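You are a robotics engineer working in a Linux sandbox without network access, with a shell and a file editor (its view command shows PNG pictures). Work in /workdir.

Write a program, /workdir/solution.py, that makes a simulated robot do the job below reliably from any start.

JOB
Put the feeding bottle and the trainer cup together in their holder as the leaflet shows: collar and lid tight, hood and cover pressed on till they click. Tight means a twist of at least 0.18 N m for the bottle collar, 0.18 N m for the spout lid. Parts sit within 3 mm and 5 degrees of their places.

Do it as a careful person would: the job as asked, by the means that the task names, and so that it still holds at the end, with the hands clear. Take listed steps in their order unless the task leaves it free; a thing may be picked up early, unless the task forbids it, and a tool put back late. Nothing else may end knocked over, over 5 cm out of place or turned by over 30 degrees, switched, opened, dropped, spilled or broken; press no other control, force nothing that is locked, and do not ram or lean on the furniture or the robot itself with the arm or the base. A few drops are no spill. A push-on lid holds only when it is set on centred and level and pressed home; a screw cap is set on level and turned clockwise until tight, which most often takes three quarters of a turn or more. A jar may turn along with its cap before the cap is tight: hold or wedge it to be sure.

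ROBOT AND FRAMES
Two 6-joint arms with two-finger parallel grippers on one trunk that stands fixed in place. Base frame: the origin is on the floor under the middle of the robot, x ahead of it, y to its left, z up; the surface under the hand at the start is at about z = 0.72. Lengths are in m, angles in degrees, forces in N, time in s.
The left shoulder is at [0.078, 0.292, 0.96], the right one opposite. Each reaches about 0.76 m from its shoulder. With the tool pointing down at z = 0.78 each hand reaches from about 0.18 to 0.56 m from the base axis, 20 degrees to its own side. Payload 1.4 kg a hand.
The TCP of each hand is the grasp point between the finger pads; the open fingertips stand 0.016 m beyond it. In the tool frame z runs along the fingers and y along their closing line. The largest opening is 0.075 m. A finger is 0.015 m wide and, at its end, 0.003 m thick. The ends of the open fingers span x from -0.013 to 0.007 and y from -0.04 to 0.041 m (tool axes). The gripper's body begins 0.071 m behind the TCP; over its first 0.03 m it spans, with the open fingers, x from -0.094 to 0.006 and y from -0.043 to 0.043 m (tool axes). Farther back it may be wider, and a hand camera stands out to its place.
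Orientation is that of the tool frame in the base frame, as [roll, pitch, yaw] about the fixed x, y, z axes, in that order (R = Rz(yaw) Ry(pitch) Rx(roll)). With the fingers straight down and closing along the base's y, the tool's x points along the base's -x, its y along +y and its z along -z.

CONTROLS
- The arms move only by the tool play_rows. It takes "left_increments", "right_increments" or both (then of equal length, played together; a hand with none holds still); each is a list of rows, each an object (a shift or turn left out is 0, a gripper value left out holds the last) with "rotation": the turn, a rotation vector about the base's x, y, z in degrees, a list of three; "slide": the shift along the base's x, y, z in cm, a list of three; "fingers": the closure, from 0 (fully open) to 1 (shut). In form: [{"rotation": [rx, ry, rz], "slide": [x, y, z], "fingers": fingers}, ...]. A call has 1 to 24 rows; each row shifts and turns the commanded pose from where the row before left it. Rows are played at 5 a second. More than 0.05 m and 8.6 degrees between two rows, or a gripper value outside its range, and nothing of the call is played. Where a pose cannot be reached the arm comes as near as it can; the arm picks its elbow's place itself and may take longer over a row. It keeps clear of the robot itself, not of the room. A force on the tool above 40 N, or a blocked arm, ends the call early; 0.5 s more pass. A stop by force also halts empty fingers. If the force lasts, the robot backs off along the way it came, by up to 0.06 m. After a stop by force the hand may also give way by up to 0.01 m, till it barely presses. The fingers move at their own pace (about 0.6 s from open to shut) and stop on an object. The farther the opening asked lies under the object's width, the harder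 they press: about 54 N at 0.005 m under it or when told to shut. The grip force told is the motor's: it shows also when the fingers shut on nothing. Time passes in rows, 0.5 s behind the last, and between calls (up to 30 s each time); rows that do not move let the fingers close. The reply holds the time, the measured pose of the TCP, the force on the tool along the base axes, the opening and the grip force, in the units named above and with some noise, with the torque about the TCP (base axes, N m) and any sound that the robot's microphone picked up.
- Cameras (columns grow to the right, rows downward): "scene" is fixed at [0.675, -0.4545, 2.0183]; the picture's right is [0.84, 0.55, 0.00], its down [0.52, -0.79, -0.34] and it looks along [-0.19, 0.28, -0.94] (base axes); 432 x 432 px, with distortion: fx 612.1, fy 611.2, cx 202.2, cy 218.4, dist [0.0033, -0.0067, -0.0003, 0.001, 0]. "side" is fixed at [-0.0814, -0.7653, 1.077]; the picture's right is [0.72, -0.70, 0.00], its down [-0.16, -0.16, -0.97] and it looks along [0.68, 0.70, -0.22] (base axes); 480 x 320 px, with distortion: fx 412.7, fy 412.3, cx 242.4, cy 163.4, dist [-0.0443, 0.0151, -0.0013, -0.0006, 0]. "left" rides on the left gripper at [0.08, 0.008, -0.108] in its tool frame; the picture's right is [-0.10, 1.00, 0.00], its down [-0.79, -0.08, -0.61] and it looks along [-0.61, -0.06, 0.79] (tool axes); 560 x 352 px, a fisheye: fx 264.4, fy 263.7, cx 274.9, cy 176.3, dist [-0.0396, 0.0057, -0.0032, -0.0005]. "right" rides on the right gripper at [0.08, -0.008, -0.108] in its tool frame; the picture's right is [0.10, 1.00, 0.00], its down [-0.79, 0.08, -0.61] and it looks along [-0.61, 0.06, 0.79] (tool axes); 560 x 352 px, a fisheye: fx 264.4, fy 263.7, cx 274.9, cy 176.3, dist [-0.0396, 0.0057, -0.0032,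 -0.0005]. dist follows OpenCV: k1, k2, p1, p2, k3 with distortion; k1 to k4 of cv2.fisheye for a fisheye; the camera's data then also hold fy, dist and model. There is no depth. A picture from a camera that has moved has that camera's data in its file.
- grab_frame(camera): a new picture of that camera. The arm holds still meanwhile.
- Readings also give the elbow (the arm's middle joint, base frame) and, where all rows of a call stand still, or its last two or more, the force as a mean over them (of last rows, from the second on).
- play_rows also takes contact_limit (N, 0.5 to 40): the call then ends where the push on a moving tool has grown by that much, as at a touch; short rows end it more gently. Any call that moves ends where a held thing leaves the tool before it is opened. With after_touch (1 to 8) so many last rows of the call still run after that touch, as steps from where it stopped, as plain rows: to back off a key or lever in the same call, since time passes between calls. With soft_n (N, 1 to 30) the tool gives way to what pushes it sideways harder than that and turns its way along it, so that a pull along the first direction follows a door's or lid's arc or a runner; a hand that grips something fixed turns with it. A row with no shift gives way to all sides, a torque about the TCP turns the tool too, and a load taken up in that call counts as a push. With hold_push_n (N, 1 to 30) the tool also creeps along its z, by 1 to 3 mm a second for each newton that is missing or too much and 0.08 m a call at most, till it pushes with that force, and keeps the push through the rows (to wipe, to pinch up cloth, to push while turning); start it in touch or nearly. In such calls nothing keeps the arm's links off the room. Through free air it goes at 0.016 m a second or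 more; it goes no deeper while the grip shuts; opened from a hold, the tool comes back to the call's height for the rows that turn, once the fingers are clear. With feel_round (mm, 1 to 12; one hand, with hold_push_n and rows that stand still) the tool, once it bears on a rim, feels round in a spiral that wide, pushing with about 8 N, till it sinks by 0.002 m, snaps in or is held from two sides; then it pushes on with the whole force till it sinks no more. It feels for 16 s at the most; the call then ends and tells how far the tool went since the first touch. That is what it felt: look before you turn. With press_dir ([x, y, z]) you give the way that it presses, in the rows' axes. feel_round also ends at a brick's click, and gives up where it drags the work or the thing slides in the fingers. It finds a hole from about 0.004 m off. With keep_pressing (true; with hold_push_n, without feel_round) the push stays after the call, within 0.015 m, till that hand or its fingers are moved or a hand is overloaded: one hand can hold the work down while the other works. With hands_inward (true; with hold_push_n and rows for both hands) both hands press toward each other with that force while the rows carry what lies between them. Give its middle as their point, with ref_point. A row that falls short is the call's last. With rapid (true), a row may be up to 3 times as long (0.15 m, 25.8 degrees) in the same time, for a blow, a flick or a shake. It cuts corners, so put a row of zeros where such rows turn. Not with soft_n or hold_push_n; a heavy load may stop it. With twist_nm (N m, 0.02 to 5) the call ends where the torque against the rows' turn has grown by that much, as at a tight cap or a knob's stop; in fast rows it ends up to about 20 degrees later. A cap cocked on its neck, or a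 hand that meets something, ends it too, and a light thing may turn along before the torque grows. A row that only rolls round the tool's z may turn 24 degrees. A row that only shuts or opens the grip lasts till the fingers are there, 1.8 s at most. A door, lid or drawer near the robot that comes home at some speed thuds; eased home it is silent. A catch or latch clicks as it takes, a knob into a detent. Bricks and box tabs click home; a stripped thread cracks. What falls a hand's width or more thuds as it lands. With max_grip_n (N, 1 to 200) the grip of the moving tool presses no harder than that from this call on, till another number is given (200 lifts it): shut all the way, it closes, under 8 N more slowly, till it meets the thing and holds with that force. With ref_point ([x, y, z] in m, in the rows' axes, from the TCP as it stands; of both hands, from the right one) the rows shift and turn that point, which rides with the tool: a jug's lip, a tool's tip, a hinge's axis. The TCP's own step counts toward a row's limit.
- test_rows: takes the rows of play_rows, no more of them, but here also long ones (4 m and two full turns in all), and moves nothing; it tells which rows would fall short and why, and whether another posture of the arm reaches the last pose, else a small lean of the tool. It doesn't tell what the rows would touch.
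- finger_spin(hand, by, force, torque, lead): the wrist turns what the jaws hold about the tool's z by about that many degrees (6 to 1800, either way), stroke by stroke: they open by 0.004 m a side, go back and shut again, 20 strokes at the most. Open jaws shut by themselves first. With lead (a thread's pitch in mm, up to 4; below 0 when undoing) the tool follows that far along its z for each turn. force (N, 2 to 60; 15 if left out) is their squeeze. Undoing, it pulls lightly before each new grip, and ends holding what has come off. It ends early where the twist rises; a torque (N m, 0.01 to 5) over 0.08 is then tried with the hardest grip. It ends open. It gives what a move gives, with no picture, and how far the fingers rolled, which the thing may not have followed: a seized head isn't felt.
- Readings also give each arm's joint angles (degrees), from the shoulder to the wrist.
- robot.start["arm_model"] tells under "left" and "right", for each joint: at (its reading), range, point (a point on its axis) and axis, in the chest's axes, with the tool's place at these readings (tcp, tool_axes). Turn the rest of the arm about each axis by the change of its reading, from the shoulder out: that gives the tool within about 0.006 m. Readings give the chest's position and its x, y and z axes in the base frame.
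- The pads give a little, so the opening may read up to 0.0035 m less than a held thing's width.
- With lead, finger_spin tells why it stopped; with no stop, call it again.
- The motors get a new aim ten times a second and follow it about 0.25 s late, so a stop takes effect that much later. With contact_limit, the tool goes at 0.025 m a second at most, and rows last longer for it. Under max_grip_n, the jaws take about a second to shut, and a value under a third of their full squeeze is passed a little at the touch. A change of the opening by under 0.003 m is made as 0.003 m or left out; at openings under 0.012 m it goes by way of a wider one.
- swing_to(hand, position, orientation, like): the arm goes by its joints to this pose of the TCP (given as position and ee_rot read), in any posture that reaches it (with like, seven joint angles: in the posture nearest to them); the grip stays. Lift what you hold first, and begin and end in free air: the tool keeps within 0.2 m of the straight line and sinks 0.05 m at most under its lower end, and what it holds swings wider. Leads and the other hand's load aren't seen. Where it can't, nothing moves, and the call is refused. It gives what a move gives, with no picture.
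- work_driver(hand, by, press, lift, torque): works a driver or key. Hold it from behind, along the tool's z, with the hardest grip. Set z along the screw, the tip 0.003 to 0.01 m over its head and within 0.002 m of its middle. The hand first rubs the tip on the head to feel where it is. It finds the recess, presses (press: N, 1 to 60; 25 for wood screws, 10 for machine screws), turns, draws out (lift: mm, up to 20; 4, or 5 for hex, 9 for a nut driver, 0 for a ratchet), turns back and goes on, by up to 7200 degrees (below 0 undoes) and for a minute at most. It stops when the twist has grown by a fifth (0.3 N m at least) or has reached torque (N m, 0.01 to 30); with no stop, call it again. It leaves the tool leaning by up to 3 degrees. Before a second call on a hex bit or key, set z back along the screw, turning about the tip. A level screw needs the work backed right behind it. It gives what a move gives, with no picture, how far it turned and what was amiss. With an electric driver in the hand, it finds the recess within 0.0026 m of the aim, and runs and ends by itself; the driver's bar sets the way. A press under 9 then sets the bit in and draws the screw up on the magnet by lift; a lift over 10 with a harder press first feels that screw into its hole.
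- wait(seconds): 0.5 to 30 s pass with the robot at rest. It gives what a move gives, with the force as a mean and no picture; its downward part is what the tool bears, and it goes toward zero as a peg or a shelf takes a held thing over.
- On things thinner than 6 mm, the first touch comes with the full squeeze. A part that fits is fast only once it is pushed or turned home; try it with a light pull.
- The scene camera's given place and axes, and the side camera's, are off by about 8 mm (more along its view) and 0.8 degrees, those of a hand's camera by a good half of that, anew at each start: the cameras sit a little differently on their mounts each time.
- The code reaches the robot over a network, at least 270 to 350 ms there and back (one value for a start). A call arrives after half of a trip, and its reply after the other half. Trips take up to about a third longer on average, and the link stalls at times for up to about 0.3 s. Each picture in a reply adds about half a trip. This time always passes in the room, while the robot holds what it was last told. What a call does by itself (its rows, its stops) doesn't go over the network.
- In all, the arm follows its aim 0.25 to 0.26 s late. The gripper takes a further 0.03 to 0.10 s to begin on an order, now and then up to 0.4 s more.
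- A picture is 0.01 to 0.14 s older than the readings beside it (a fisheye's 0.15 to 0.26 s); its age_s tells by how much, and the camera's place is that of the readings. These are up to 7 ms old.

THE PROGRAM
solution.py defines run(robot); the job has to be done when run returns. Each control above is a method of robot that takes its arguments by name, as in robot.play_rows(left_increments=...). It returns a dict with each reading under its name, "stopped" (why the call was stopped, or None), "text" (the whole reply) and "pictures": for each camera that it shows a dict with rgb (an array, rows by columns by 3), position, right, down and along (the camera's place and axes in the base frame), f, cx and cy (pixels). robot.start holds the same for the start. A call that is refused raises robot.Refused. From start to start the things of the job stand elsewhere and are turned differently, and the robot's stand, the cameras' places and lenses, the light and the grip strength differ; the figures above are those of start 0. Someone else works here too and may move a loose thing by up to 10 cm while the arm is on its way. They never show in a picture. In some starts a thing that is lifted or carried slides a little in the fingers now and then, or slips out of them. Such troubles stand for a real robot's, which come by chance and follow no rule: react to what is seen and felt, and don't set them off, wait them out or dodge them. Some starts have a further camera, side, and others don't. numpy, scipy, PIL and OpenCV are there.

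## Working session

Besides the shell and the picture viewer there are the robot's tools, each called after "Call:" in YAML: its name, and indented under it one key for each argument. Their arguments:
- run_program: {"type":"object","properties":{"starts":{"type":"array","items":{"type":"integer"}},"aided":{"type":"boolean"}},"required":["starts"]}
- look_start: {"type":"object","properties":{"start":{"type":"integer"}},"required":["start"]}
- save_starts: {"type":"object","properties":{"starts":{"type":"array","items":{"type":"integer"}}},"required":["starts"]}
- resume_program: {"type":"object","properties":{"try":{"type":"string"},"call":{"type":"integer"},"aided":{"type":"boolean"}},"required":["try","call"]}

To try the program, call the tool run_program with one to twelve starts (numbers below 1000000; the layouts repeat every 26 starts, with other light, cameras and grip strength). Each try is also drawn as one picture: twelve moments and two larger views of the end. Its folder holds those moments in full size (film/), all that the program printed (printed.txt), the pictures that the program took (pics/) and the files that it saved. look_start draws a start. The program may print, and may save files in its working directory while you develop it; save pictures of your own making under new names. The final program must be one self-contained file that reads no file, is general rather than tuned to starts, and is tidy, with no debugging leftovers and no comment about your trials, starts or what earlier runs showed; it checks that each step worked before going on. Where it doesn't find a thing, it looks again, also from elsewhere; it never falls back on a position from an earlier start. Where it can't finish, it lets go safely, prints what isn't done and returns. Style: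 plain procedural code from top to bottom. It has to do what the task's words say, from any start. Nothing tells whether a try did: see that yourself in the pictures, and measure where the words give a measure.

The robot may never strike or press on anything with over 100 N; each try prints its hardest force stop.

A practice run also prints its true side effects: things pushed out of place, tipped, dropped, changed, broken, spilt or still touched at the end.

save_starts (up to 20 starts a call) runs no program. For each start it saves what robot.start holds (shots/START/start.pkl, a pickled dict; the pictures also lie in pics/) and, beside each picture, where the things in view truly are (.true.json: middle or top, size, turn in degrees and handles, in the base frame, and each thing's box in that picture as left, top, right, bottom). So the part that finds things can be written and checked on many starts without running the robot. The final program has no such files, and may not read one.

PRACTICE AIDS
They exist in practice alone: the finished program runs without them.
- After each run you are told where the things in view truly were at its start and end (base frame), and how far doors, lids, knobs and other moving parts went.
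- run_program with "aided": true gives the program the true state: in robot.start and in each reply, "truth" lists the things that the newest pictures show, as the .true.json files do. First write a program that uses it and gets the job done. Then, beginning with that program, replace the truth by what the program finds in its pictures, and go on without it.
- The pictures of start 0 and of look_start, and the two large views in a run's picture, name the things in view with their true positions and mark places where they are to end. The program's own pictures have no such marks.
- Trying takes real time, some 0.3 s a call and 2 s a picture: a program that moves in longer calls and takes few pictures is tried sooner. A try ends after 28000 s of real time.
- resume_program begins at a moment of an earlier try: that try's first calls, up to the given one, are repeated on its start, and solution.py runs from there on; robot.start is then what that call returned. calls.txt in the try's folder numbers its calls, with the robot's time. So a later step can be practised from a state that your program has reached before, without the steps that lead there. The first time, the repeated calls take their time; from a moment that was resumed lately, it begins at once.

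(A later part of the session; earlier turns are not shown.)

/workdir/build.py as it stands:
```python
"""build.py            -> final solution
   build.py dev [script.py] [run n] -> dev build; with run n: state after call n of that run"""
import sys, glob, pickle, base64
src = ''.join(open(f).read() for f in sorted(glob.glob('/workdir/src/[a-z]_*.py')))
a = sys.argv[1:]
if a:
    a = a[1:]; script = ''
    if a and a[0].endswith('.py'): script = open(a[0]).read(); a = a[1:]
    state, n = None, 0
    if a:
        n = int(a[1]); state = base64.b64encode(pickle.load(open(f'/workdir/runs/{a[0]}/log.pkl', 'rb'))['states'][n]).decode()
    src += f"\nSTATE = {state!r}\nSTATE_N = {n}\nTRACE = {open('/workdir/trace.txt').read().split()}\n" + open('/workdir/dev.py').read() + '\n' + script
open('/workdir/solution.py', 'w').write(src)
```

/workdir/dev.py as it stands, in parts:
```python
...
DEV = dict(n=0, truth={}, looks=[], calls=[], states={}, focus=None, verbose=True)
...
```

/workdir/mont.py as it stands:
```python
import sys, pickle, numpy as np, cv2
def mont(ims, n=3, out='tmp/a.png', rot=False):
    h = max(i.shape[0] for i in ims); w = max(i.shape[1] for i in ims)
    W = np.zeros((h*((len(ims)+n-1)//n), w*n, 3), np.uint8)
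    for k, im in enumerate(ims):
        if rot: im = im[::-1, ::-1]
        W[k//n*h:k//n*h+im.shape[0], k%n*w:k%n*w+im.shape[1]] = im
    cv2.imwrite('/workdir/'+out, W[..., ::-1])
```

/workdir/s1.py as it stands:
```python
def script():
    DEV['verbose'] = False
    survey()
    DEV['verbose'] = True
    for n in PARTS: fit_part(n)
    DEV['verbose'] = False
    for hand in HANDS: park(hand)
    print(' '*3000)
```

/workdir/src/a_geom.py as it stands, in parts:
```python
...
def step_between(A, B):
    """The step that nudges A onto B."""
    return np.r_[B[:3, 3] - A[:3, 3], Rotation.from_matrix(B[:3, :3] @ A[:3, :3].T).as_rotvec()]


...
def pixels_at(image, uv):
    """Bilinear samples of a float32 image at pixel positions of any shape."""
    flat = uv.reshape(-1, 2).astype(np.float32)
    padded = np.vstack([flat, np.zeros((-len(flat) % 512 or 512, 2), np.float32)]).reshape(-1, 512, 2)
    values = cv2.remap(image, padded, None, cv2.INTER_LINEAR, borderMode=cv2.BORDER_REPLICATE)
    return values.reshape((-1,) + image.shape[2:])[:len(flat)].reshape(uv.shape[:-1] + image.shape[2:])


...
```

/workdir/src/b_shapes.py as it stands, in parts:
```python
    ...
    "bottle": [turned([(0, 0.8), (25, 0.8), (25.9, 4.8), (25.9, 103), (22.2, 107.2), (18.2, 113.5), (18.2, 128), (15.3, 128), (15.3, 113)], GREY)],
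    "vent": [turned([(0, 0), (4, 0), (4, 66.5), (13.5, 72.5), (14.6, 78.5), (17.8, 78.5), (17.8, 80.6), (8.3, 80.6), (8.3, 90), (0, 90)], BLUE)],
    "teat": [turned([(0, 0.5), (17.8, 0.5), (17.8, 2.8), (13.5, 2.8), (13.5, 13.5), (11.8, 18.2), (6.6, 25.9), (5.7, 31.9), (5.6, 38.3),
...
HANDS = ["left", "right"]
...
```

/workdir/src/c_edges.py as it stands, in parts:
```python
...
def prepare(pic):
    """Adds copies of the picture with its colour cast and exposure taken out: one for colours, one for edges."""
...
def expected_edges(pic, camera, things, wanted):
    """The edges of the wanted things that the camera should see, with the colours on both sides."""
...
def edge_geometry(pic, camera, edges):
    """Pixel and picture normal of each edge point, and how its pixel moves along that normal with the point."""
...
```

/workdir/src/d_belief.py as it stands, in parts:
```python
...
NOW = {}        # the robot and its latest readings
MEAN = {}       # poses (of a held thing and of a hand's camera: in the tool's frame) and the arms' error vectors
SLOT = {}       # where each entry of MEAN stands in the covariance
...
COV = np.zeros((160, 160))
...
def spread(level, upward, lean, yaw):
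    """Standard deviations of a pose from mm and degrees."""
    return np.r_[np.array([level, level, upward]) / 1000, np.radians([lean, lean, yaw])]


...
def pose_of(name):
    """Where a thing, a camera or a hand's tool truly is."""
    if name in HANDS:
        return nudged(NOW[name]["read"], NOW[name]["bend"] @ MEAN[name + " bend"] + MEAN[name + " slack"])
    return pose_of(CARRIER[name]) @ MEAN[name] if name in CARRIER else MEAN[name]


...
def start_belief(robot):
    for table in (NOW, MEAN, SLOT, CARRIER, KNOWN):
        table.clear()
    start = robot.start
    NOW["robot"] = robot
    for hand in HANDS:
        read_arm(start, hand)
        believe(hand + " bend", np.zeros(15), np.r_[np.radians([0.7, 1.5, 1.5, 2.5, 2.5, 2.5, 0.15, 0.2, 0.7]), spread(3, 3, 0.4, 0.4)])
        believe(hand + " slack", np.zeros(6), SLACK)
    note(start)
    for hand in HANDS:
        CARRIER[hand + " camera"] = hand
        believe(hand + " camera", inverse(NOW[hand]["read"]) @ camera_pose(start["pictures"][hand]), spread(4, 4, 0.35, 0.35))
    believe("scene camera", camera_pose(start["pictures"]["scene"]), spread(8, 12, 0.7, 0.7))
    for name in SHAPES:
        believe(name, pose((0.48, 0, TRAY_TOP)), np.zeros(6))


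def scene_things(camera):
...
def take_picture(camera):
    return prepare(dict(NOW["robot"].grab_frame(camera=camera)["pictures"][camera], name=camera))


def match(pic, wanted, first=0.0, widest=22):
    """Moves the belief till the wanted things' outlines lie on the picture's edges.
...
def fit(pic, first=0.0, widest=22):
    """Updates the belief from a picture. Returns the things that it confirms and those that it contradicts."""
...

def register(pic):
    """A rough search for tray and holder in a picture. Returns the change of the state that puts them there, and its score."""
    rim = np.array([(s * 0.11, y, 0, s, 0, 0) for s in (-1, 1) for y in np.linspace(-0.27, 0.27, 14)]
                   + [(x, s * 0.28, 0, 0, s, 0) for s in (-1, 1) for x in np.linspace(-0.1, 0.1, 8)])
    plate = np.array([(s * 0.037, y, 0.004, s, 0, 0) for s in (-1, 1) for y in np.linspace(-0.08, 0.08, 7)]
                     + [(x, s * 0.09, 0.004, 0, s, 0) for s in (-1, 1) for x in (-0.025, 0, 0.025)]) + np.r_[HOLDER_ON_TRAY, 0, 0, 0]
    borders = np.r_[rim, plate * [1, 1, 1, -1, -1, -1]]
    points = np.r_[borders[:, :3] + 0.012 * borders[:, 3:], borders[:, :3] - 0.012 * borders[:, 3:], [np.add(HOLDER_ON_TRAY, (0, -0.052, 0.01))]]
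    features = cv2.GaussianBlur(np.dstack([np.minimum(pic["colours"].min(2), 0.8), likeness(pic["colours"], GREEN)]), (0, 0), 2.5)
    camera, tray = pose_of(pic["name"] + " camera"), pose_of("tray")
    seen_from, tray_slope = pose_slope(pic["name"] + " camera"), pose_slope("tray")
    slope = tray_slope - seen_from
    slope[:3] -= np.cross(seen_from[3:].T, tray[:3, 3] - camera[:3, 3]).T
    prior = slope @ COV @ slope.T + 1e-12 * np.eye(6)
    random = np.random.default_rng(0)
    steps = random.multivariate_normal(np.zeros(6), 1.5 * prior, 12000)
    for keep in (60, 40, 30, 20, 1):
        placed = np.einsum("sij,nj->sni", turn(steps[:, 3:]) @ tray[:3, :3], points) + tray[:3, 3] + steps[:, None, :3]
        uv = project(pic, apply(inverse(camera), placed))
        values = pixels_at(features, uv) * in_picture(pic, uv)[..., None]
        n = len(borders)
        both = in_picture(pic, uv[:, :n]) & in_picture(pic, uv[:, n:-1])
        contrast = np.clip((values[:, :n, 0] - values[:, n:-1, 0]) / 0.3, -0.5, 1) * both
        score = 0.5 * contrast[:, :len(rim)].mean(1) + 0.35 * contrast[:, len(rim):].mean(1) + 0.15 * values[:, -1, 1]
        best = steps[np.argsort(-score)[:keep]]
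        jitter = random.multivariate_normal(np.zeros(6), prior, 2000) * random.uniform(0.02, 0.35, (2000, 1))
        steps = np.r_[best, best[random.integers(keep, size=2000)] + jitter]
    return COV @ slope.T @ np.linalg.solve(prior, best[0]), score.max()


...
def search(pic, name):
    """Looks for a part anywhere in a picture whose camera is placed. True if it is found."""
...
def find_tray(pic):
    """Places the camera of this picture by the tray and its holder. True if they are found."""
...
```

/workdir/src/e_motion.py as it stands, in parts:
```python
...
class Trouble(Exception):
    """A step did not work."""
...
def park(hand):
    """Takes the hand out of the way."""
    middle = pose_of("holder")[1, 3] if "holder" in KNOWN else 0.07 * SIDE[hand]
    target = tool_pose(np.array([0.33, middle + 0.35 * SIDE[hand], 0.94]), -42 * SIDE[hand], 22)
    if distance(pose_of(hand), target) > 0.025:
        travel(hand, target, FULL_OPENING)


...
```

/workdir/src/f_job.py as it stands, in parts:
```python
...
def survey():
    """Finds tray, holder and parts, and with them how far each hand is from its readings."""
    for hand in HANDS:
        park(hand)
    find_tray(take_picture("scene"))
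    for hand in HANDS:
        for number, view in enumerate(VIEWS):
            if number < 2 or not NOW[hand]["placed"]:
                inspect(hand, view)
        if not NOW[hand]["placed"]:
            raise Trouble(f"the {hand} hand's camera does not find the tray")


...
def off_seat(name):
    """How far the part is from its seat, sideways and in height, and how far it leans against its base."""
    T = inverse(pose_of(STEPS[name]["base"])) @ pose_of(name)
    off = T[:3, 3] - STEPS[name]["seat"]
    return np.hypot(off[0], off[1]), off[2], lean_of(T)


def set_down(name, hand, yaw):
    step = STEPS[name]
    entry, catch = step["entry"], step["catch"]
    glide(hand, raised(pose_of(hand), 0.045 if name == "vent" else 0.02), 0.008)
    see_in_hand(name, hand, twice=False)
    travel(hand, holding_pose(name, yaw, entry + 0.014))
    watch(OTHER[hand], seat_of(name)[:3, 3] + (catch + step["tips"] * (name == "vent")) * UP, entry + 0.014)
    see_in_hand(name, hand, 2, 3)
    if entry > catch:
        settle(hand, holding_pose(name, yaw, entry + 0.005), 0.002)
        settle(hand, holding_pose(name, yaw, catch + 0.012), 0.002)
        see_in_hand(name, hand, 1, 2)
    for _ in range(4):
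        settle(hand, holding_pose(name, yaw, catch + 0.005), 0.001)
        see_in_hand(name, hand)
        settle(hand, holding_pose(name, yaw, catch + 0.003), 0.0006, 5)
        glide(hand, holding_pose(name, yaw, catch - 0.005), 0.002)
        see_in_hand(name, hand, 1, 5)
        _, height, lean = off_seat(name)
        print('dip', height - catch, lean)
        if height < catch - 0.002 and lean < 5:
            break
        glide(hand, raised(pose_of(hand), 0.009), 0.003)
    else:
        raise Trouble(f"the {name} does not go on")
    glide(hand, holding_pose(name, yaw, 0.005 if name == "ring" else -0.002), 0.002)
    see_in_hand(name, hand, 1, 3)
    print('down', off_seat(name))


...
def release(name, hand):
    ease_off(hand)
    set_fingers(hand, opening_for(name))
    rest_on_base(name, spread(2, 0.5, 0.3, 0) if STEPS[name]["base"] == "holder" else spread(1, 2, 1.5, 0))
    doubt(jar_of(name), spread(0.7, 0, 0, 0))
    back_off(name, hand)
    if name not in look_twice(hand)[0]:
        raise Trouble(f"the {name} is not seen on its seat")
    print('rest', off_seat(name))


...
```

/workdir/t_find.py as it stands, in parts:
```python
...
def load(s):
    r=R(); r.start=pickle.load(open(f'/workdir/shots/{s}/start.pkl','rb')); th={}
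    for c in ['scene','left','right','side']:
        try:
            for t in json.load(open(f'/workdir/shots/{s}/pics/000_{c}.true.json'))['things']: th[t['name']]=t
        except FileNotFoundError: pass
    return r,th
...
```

```bash
cd /workdir; cut -c1-170 runs/020_start7/printed.txt; grep -n "twin holder" -m1 -o runs/020_start7/*.txt | head -1; python3 - <<'E'
import pickle
L=pickle.load(open('/workdir/runs/020_start7/log.pkl','rb'))
print([t for t in L['looks'][-1]['truth'] if t['name'] in('bottle teat','vent tube')])
E
```

```text
  #117 t180 l 3x cmd[0. 0. 0.] rot[0. 0. 0.] mv[ 1.1 -0.4  1.1] F[-0.4 -0.9  0.2] Tz0.00 op25.2 g1 {'max_grip_n': 6}  
 #118 fit l teat true[-20. 145.   0.] yaw-90.0 tilt0 err[ 1.9  0.5 -0.6] lean0.1 | ?vent true[-1. 53. 55.] yaw-75.0 tilt0 err[ 0.9 -0.4 -0.2] lean0.7 | 
== #118 set_down teat left -30
  #119 t182 l 3x cmd[-0.3  0.1 18.9] rot[0.  0.1 0. ] mv[-0.6  0.2 16.4] F[-0.6  0.8 -1.7] Tz0.01 op25.2 g2   
 #120 fit l teat true[-20. 146.  17.] yaw-90.0 tilt0 err[ 0.  -0.2 -1.4] lean0.3 | ?vent true[-1. 53. 55.] yaw-75.0 tilt0 err[ 0.5 -0.5 -0.1] lean0.6 | 
  #121 t186 l 7x cmd[ -3.6   1.3 153. ] rot[0. 0. 0.] mv[  0.    0.1 152.9] F[-2.9  0.8 -2.6] Tz0.01 op25.2 g1   
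  #122 t188 l 7x cmd[ 16.7 -95.6 -12.6] rot[  0.3   2.2 -30.7] mv[ 19.3 -93.    1.2] F[-5.   3.7 -1.2] Tz0.04 op25.2 g2   
  #123 t189 l 1x cmd[ 1.8  2.9 -4.6] rot[-0.7 -1.3  0.4] mv[ -0.2   0.6 -13.5] F[ 5.4 -3.6  0.4] Tz0.03 op25.2 g2   
  #124 t193 r 14x cmd[ 87.6 331.4 -65.3] rot[ 17.8 -20.    2. ] mv[ 84.9 326.  -66.1] F[-2.6 -2.2 -0.6] Tz0.06 op75.1 g0   
  #125 t194 r 1x cmd[-1.7 -1.  10. ] rot[ 0.6 -1.2 -0.1] mv[2.3 0.7 2.4] F[ 3.7  2.6 -0.6] Tz-0.02 op75.1 g0   
 #126 fit r teat true[ -2.  52. 156.] yaw-120.0 tilt1 err[ 0.4  1.  -1.2] lean0.3 | vent true[-1. 53. 55.] yaw-75.0 tilt0 err[ 0.5 -0.5 -0.1] lean0.6 | 
 #127 fit l teat true[ -2.  52. 156.] yaw-120.0 tilt1 err[-0.   0.8 -0.7] lean0.5 | vent true[-1. 53. 55.] yaw-75.0 tilt0 err[ 0.7 -0.1 -0.1] lean0.7 | 
  #128 t197 l 1x cmd[ 0.7  0.6 -8.2] rot[-0.1 -0.1 -0. ] mv[ 0.8 -0.6 -5.5] F[ 2.2 -0.9  1.2] Tz-0.01 op25.2 g2   
 #129 fit r teat true[ -1.  52. 151.] yaw-120.0 tilt0 err[ 0.2 -0.  -0.9] lean0.5 | vent true[-1. 53. 55.] yaw-75.0 tilt0 err[ 0.7 -0.1 -0.1] lean0.7 | 
 #130 fit l teat true[ -1.  52. 150.] yaw-120.0 tilt0 err[-0.   0.3  0.1] lean0.5 | vent true[-1. 53. 55.] yaw-75.0 tilt0 err[ 0.8 -0.  -0.1] lean0.7 | 
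  #131 t199 l 1x cmd[-0.3 -0.3 -2.4] rot[-0.2 -0.3 -0.1] mv[-0.5  0.7 -4.9] F[ 2.9 -1.5  0.1] Tz0.04 op25.2 g2   
  #132 t200 l 1x cmd[ 0.2  0.4 -0. ] rot[ 0.2 -0.1  0.1] mv[-0.1  0.3 -0.2] F[ 2.9 -0.4  1. ] Tz0.00 op25.2 g2   
  #133 t202 l 1x cmd[ 0.1  0.1 -0. ] rot[ 0. -0.  0.] mv[ 0.3  0.4 -0.1] F[ 2.3 -1.1  0.8] Tz0.03 op25.2 g2   
  #134 t203 l 1x cmd[-0.7 -1.4  0. ] rot[ 0.3 -0.2 -0.1] mv[ 0.2 -1.5 -0.4] F[ 4.8 -2.3  0.5] Tz0.02 op25.2 g2   
  #135 t204 l 1x cmd[1.2 0.4 4. ] rot[-0.5  0.1  0.1] mv[ 0.   1.  -0.1] F[-0.2  0.3 -0.5] Tz-0.04 op25.2 g1   
  #136 t205 l 3x cmd[ -0.7   0.4 -12.3] rot[0.1 0.1 0. ] mv[ 1.1 -0.7 -4.4] F[ 2.9 -1.7  0. ] Tz0.00 op25.2 g2   
 #137 fit r teat true[  0.  52. 141.] yaw-120.0 tilt1 err[ 0.4  0.1 -1. ] lean1.2 | vent true[ 0. 52. 55.] yaw-75.0 tilt0 err[-0.1  0.9 -0.1] lean0.7 | 
 #138 fit l teat true[  0.  52. 141.] yaw-120.0 tilt1 err[ 0.2  0.3 -0.8] lean1.2 | vent true[ 0. 52. 55.] yaw-75.0 tilt0 err[ 0.1  0.6 -0.1] lean0.7 | 
dip -0.004328022418935032 1.843350652659914
  #139 t208 l 4x cmd[-0.1 -0.5 -5.8] rot[-0.9 -1.   0.5] mv[ 0.4 -0.1 -5.1] F[ 2.5 -1.7 -0.3] Tz0.03 op25.5 g3   
 #140 fit r teat true[  0.  51. 136.] yaw-120.0 tilt0 err[ 0.5  1.  -1. ] lean0.4 | ?vent true[ 0. 52. 55.] yaw-74.0 tilt0 err[ 0.1  0.4 -0.2] lean0.7 | 
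 #141 fit l teat true[  0.  51. 136.] yaw-120.0 tilt0 err[ 0.2  1.  -0.8] lean0.6 | vent true[ 0. 52. 55.] yaw-74.0 tilt0 err[-0.   0.4 -0.2] lean0.7 | 
down (np.float64(0.0005760489703253308), np.float64(-0.00020291387401993877), np.float64(1.2044683464857133))
== #141 release teat left
  #142 t212 l 4x cmd[ 0.7 -0.6 -2.8] rot[ 0.6  0.4 -0.2] mv[-0.6 -0.8 -0.7] F[-1.1  0.4 -0.1] Tz0.01 op25.5 g3   
  #143 t214 l 3x cmd[0. 0. 0.] rot[0. 0. 0.] mv[-0.2 -0.4  0.1] F[-1.4 -0.2 -0.7] Tz0.00 op46.7 g0 {'max_grip_n': 200}  
  #144 t215 l 5x cmd[ 0.3 -0.4 55.9] rot[-0.4 -0.8 -0. ] mv[ 1.1  0.2 42.9] F[ 0.2  0.7 -1.6] Tz0.02 op46.7 g0   
 #145 fit r teat true[  0.  52. 136.] yaw-120.0 tilt0 err[-0.7 -1.3 -0.3] lean0.7 | ?vent true[ 0. 52. 55.] yaw-74.0 tilt0 err[-0.5 -0.4 -0.2] lean0.7 | 
 #146 fit l teat true[  0.  52. 136.] yaw-120.0 tilt0 err[-0.1 -0.3 -0.5] lean0.2 | vent true[ 0. 52. 55.] yaw-74.0 tilt0 err[-0.2  0.2 -0.3] lean0.7 | 
rest (np.float64(0.0006980204964613329), np.float64(0.00015799909532077105), np.float64(0.850103759704012))
                                                                                                                                                                          
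[{'name': 'vent tube', 'centre': [0.502, 0.072, 0.825], 'size': [0.036, 0.036, 0.091], 'yaw': -74.0, 'tilt': 0, 'foot_top_z': [0.78, 0.871]}, {'name': 'bottle teat', 'centre': [0.502, 0.072, 0.882], 'size': [0.036, 0.036, 0.042], 'yaw': -120.0, 'tilt': 0, 'foot_top_z': [0.86, 0.903]}]
```

```bash
cd /workdir; sed -i 's/(8.3, 80.6), (8.3, 90), (0, 90)\]/(8.3, 80.6), (8.3, 90.5), (0, 90.5)]/' src/b_shapes.py; python3 - <<'E'
p='src/d_belief.py'; s=open(p).read()
s=s.replace('''def register(pic):''','''def find_fingers(hand, pictures):
    """Places a hand's camera on its mount by the open fingers, which stay dark through all pictures. True if they are found."""
    pic = prepare(dict(pictures[0], rgb=np.max([pic["rgb"] for pic in pictures], 0), name=hand))
    camera, slot = pose_of(hand + " camera"), SLOT[hand + " camera"]
    uv, normal, slope = edge_geometry(pic, camera, expected_edges(pic, camera, scene_things(hand), [hand]))
    shifts = np.random.default_rng(0).normal(0, 0.004, (8000, 3))
    across = -shifts @ (slope @ pose_of(hand)[:3, :3]).T
    inside, outside = (pixels_at(pic["colours"], uv + normal * (across + side)[..., None]).mean(-1) for side in (-2.5, 2.5))
    first = np.zeros(len(COV))
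    first[slot][:3] = shifts[np.clip(outside - inside - np.maximum(0, inside - 0.4), -0.2, 0.25).mean(1).argmax()]
    return hand in fit(pic, first, 5)[0]


def register(pic):''')
open(p,'w').write(s)
E
cat > x9.py <<'E'
from devlib import *
import devlib
DEV['verbose']=False
class R: pass
out=[]
for st in range(40):
    r=R(); r.start=pickle.load(open(f'shots/{st}/start.pkl','rb')); start_belief(r); t=f'{st}'
    for h in HANDS:
        m=MEAN[h+' camera'].copy(); ok=find_fingers(h,[r.start['pictures'][h]])
        pic=prepare(dict(r.start['pictures'][h],name=h)); o=dict(MEAN); sh=match(pic,[h],0.,3)[1][h]; MEAN.update(o)
        d=step_between(m,MEAN[h+' camera']); t+=f' | {int(ok)} {sh[0]:.2f} {(d[:3]*1000).round(0)} {np.degrees(np.linalg.norm(d[3:])):.1f}'
    out.append(t)
for i in range(0,40,2): print(out[i].ljust(80),out[i+1])
E
python3 x9.py; python3 - <<'E'
import pickle
L=pickle.load(open('/workdir/runs/019_start3/log.pkl','rb')); last=None
print([t for t in L['start']['truth'] if t['name']=='handle ring'])
for c in L['calls']:
    for t in c['reply'].get('truth') or []:
        if t['name']=='handle ring' and t!=last: print(c['n'],c['reply']['time_s'],t); last=t
    if c['reply'].get('heard'): print(c['n'],c['reply']['heard'])
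E
```

```text
0 | 1 0.81 [-1. -4.  6.] 0.3 | 1 0.85 [2. 4. 5.] 0.1                             1 | 1 0.85 [-1. -2.  1.] 0.4 | 1 0.87 [ 1.  4. -1.] 0.3
2 | 1 0.89 [-1.  4.  2.] 0.4 | 1 0.87 [ 2. -2.  5.] 0.4                          3 | 1 0.89 [-2. -2.  1.] 0.3 | 1 0.86 [ 2. -0.  2.] 0.3
4 | 1 0.87 [ 4.  0. -4.] 0.1 | 1 0.77 [ 2. -1.  4.] 0.3                          5 | 1 0.85 [-2. -4. -6.] 0.0 | 1 0.86 [-6. -2.  2.] 0.4
6 | 1 0.85 [ 2. -4. -1.] 0.2 | 1 0.87 [-4.  2. 10.] 0.3                          7 | 1 0.85 [ 2.  0. -3.] 0.2 | 1 0.89 [ 3. -5. -5.] 0.5
8 | 1 0.81 [-5. -1.  4.] 0.3 | 1 0.86 [ 4.  3. -1.] 0.2                          9 | 1 0.88 [-1. -3.  6.] 0.4 | 1 0.87 [-6. -1.  2.] 0.3
10 | 1 0.87 [ 4. -1. -4.] 0.5 | 1 0.89 [-1. -1. -7.] 0.7                         11 | 1 0.84 [-3. -3.  1.] 0.3 | 1 0.84 [-1.  6. -0.] 0.5
12 | 1 0.84 [ 3.  1. -4.] 0.1 | 1 0.82 [-3.  1.  7.] 0.2                         13 | 1 0.81 [  6.   5. -10.] 0.4 | 1 0.89 [-1.  1.  4.] 0.0
14 | 1 0.87 [-1. -0. -2.] 0.3 | 1 0.81 [-7.  1.  2.] 0.6                         15 | 1 0.87 [-1. -3. -6.] 0.3 | 1 0.72 [-2. -3.  4.] 0.4
16 | 1 0.88 [2. 3. 4.] 0.2 | 1 0.88 [-4. -1.  1.] 0.3                            17 | 1 0.88 [ 8.  2. -2.] 0.2 | 1 0.87 [ 6.  2. -7.] 0.1
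18 | 1 0.84 [-1.  0.  4.] 0.5 | 1 0.82 [ 4.  1. -7.] 0.3                         19 | 1 0.86 [-3.  3.  6.] 0.6 | 1 0.90 [-1. -2.  6.] 0.2
20 | 1 0.84 [ 3. -5.  3.] 0.2 | 1 0.88 [-2. -2. -0.] 0.2                         21 | 1 0.87 [ 0.  0. -1.] 0.1 | 1 0.88 [-2.  0. -4.] 0.4
22 | 1 0.76 [ 6. -3. -3.] 0.2 | 1 0.87 [-5.  2.  3.] 0.2                         23 | 1 0.81 [ 4. -1. -1.] 0.3 | 1 0.88 [ 8.  3. -8.] 0.4
24 | 1 0.83 [-0. -4.  3.] 0.0 | 1 0.88 [-0.  2.  3.] 0.5                         25 | 1 0.80 [ 1. -5.  0.] 0.1 | 1 0.90 [-3.  0.  7.] 0.5
26 | 1 0.85 [-6.  2.  5.] 0.3 | 1 0.89 [ 3. -2.  4.] 0.3                         27 | 1 0.84 [ 2.  1. -1.] 0.4 | 1 0.88 [-8.  2.  9.] 0.3
28 | 1 0.83 [ 1.  6. -1.] 0.7 | 1 0.89 [-5. -1.  6.] 0.5                         29 | 1 0.82 [ 6. -0. -5.] 0.5 | 1 0.82 [-4. -1.  5.] 0.4
30 | 1 0.87 [-3. -2. -1.] 0.2 | 1 0.86 [ 10.  -3. -12.] 0.1                      31 | 1 0.86 [ 3. -4. -8.] 0.3 | 1 0.83 [ 5. -2. -8.] 0.4
32 | 1 0.85 [ 4. -1. -5.] 0.3 | 1 0.88 [ 3.  1. -7.] 0.2                         33 | 1 0.87 [ 2.  4. -6.] 0.3 | 1 0.83 [-1.  0.  4.] 0.3
34 | 1 0.82 [ 4.  1. -5.] 0.2 | 1 0.88 [ 0. -2.  1.] 0.4                         35 | 1 0.88 [ 1.  6. -0.] 0.3 | 1 0.88 [-1. -3.  4.] 0.2
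36 | 1 0.86 [-0. -0.  8.] 0.2 | 1 0.89 [-3. -2.  2.] 0.3                         37 | 1 0.87 [-10.  -1.  -6.] 0.3 | 1 0.88 [-2.  1.  4.] 0.4
38 | 1 0.85 [-4.  2.  1.] 0.4 | 1 0.80 [ 1. -1. -6.] 0.3                         39 | 1 0.88 [ 3. -4. -7.] 0.4 | 1 0.84 [-1.  0.  0.] 0.2
[{'name': 'handle ring', 'centre': [0.52, -0.316, 0.746], 'size': [0.124, 0.057, 0.052], 'yaw': -132.0, 'tilt': 3, 'foot_top_z': [0.717, 0.775]}]
1 2.7 {'name': 'handle ring', 'centre': [0.52, -0.316, 0.746], 'size': [0.124, 0.057, 0.052], 'yaw': -132.0, 'tilt': 3, 'foot_top_z': [0.717, 0.775]}
42 71.7 {'name': 'handle ring', 'centre': [0.52, -0.317, 0.746], 'size': [0.124, 0.057, 0.052], 'yaw': -132.0, 'tilt': 3, 'foot_top_z': [0.717, 0.775]}
50 82.3 {'name': 'handle ring', 'centre': [0.52, -0.317, 0.746], 'size': [0.124, 0.057, 0.052], 'yaw': -132.0, 'tilt': 3, 'foot_top_z': [0.717, 0.776]}
53 85.9 {'name': 'handle ring', 'centre': [0.541, -0.336, 0.736], 'size': [0.124, 0.057, 0.052], 'yaw': -137.0, 'tilt': 63, 'foot_top_z': [0.696, 0.776]}
```

```bash
cd /workdir; python3 - <<'E'
p='src/d_belief.py'; s=open(p).read()
s=s.replace("spread(4, 4, 0.35, 0.35))","spread(4.5, 5.5, 0.35, 0.35))").replace("normal(0, 0.004, (8000, 3))","normal(0, 0.005, (12000, 3))")
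open(p,'w').write(s)
p='src/f_job.py'; s=open(p).read()
s=s.replace('''        park(hand)
    find_tray(take_picture("scene"))''','''        park(hand)
        if not find_fingers(hand, [NOW["robot"].start["pictures"][hand], take_picture(hand)]):
            raise Trouble(f"the {hand} hand's camera does not see its fingers")
    find_tray(take_picture("scene"))''')
s=s.replace("print('dip', height - catch, lean)","print('dip %.1f %.1f' % (1000 * (height - catch), lean))").replace("print('down', off_seat(name))","print('down', np.array(off_seat(name)) * (1000, 1000, 1))").replace("print('rest', off_seat(name))","print('rest', np.array(off_seat(name)) * (1000, 1000, 1))")
open(p,'w').write(s)
E
cat > summ.py <<'E'
# summ.py RUNPREFIX : one compact line per part for each start
import sys, glob, re
for d in sorted(glob.glob(f'/workdir/runs/{sys.argv[1]}*'), key=lambda d: int(d.split('start')[1])):
    out = []; last = ''
    for l in open(d + '/printed.txt'):
        l = l.rstrip()
        m = re.match(r'(bottle|vent|teat|collar|hood|cup|ring|lid|cover) (left|right) (\S+)', l)
        if m: out.append(f"\n  {m[1]} {m[2][0]}{m[3]}")
        elif l.startswith('dip'): out.append(' d' + l[4:].replace(' ', '/'))
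        elif l.startswith('rest'): out.append(' ' + re.sub(r'\s+', ' ', l[4:]).strip())
        elif l.startswith('twists') and l != 'twists []': out.append(' t%.2f' % min(eval(l[7:])[1:] or [0]))
        elif l.startswith('handles'): out.append(' h%.0f' % float(l.split()[-1]))
        elif l.startswith(('TROUBLE', 'Not done', 'NOTE')) or 'Error' in l: out.append(' !!' + last + ' ' + l[:100])
        elif "'heard'" in l: out.append(' ' + re.search(r"'heard': '([^']*)'", l)[1] + re.search(r'F\[.* (\S+)\]', l)[1])
        m = re.search(r'#(\d+)', l)
        if m: last = '#' + m[1]
    print(d.split('/')[-1], last, ''.join(out).replace('\n  ', ' | '))
E
python3 build.py dev s1.py
```

```text
(no output)
```

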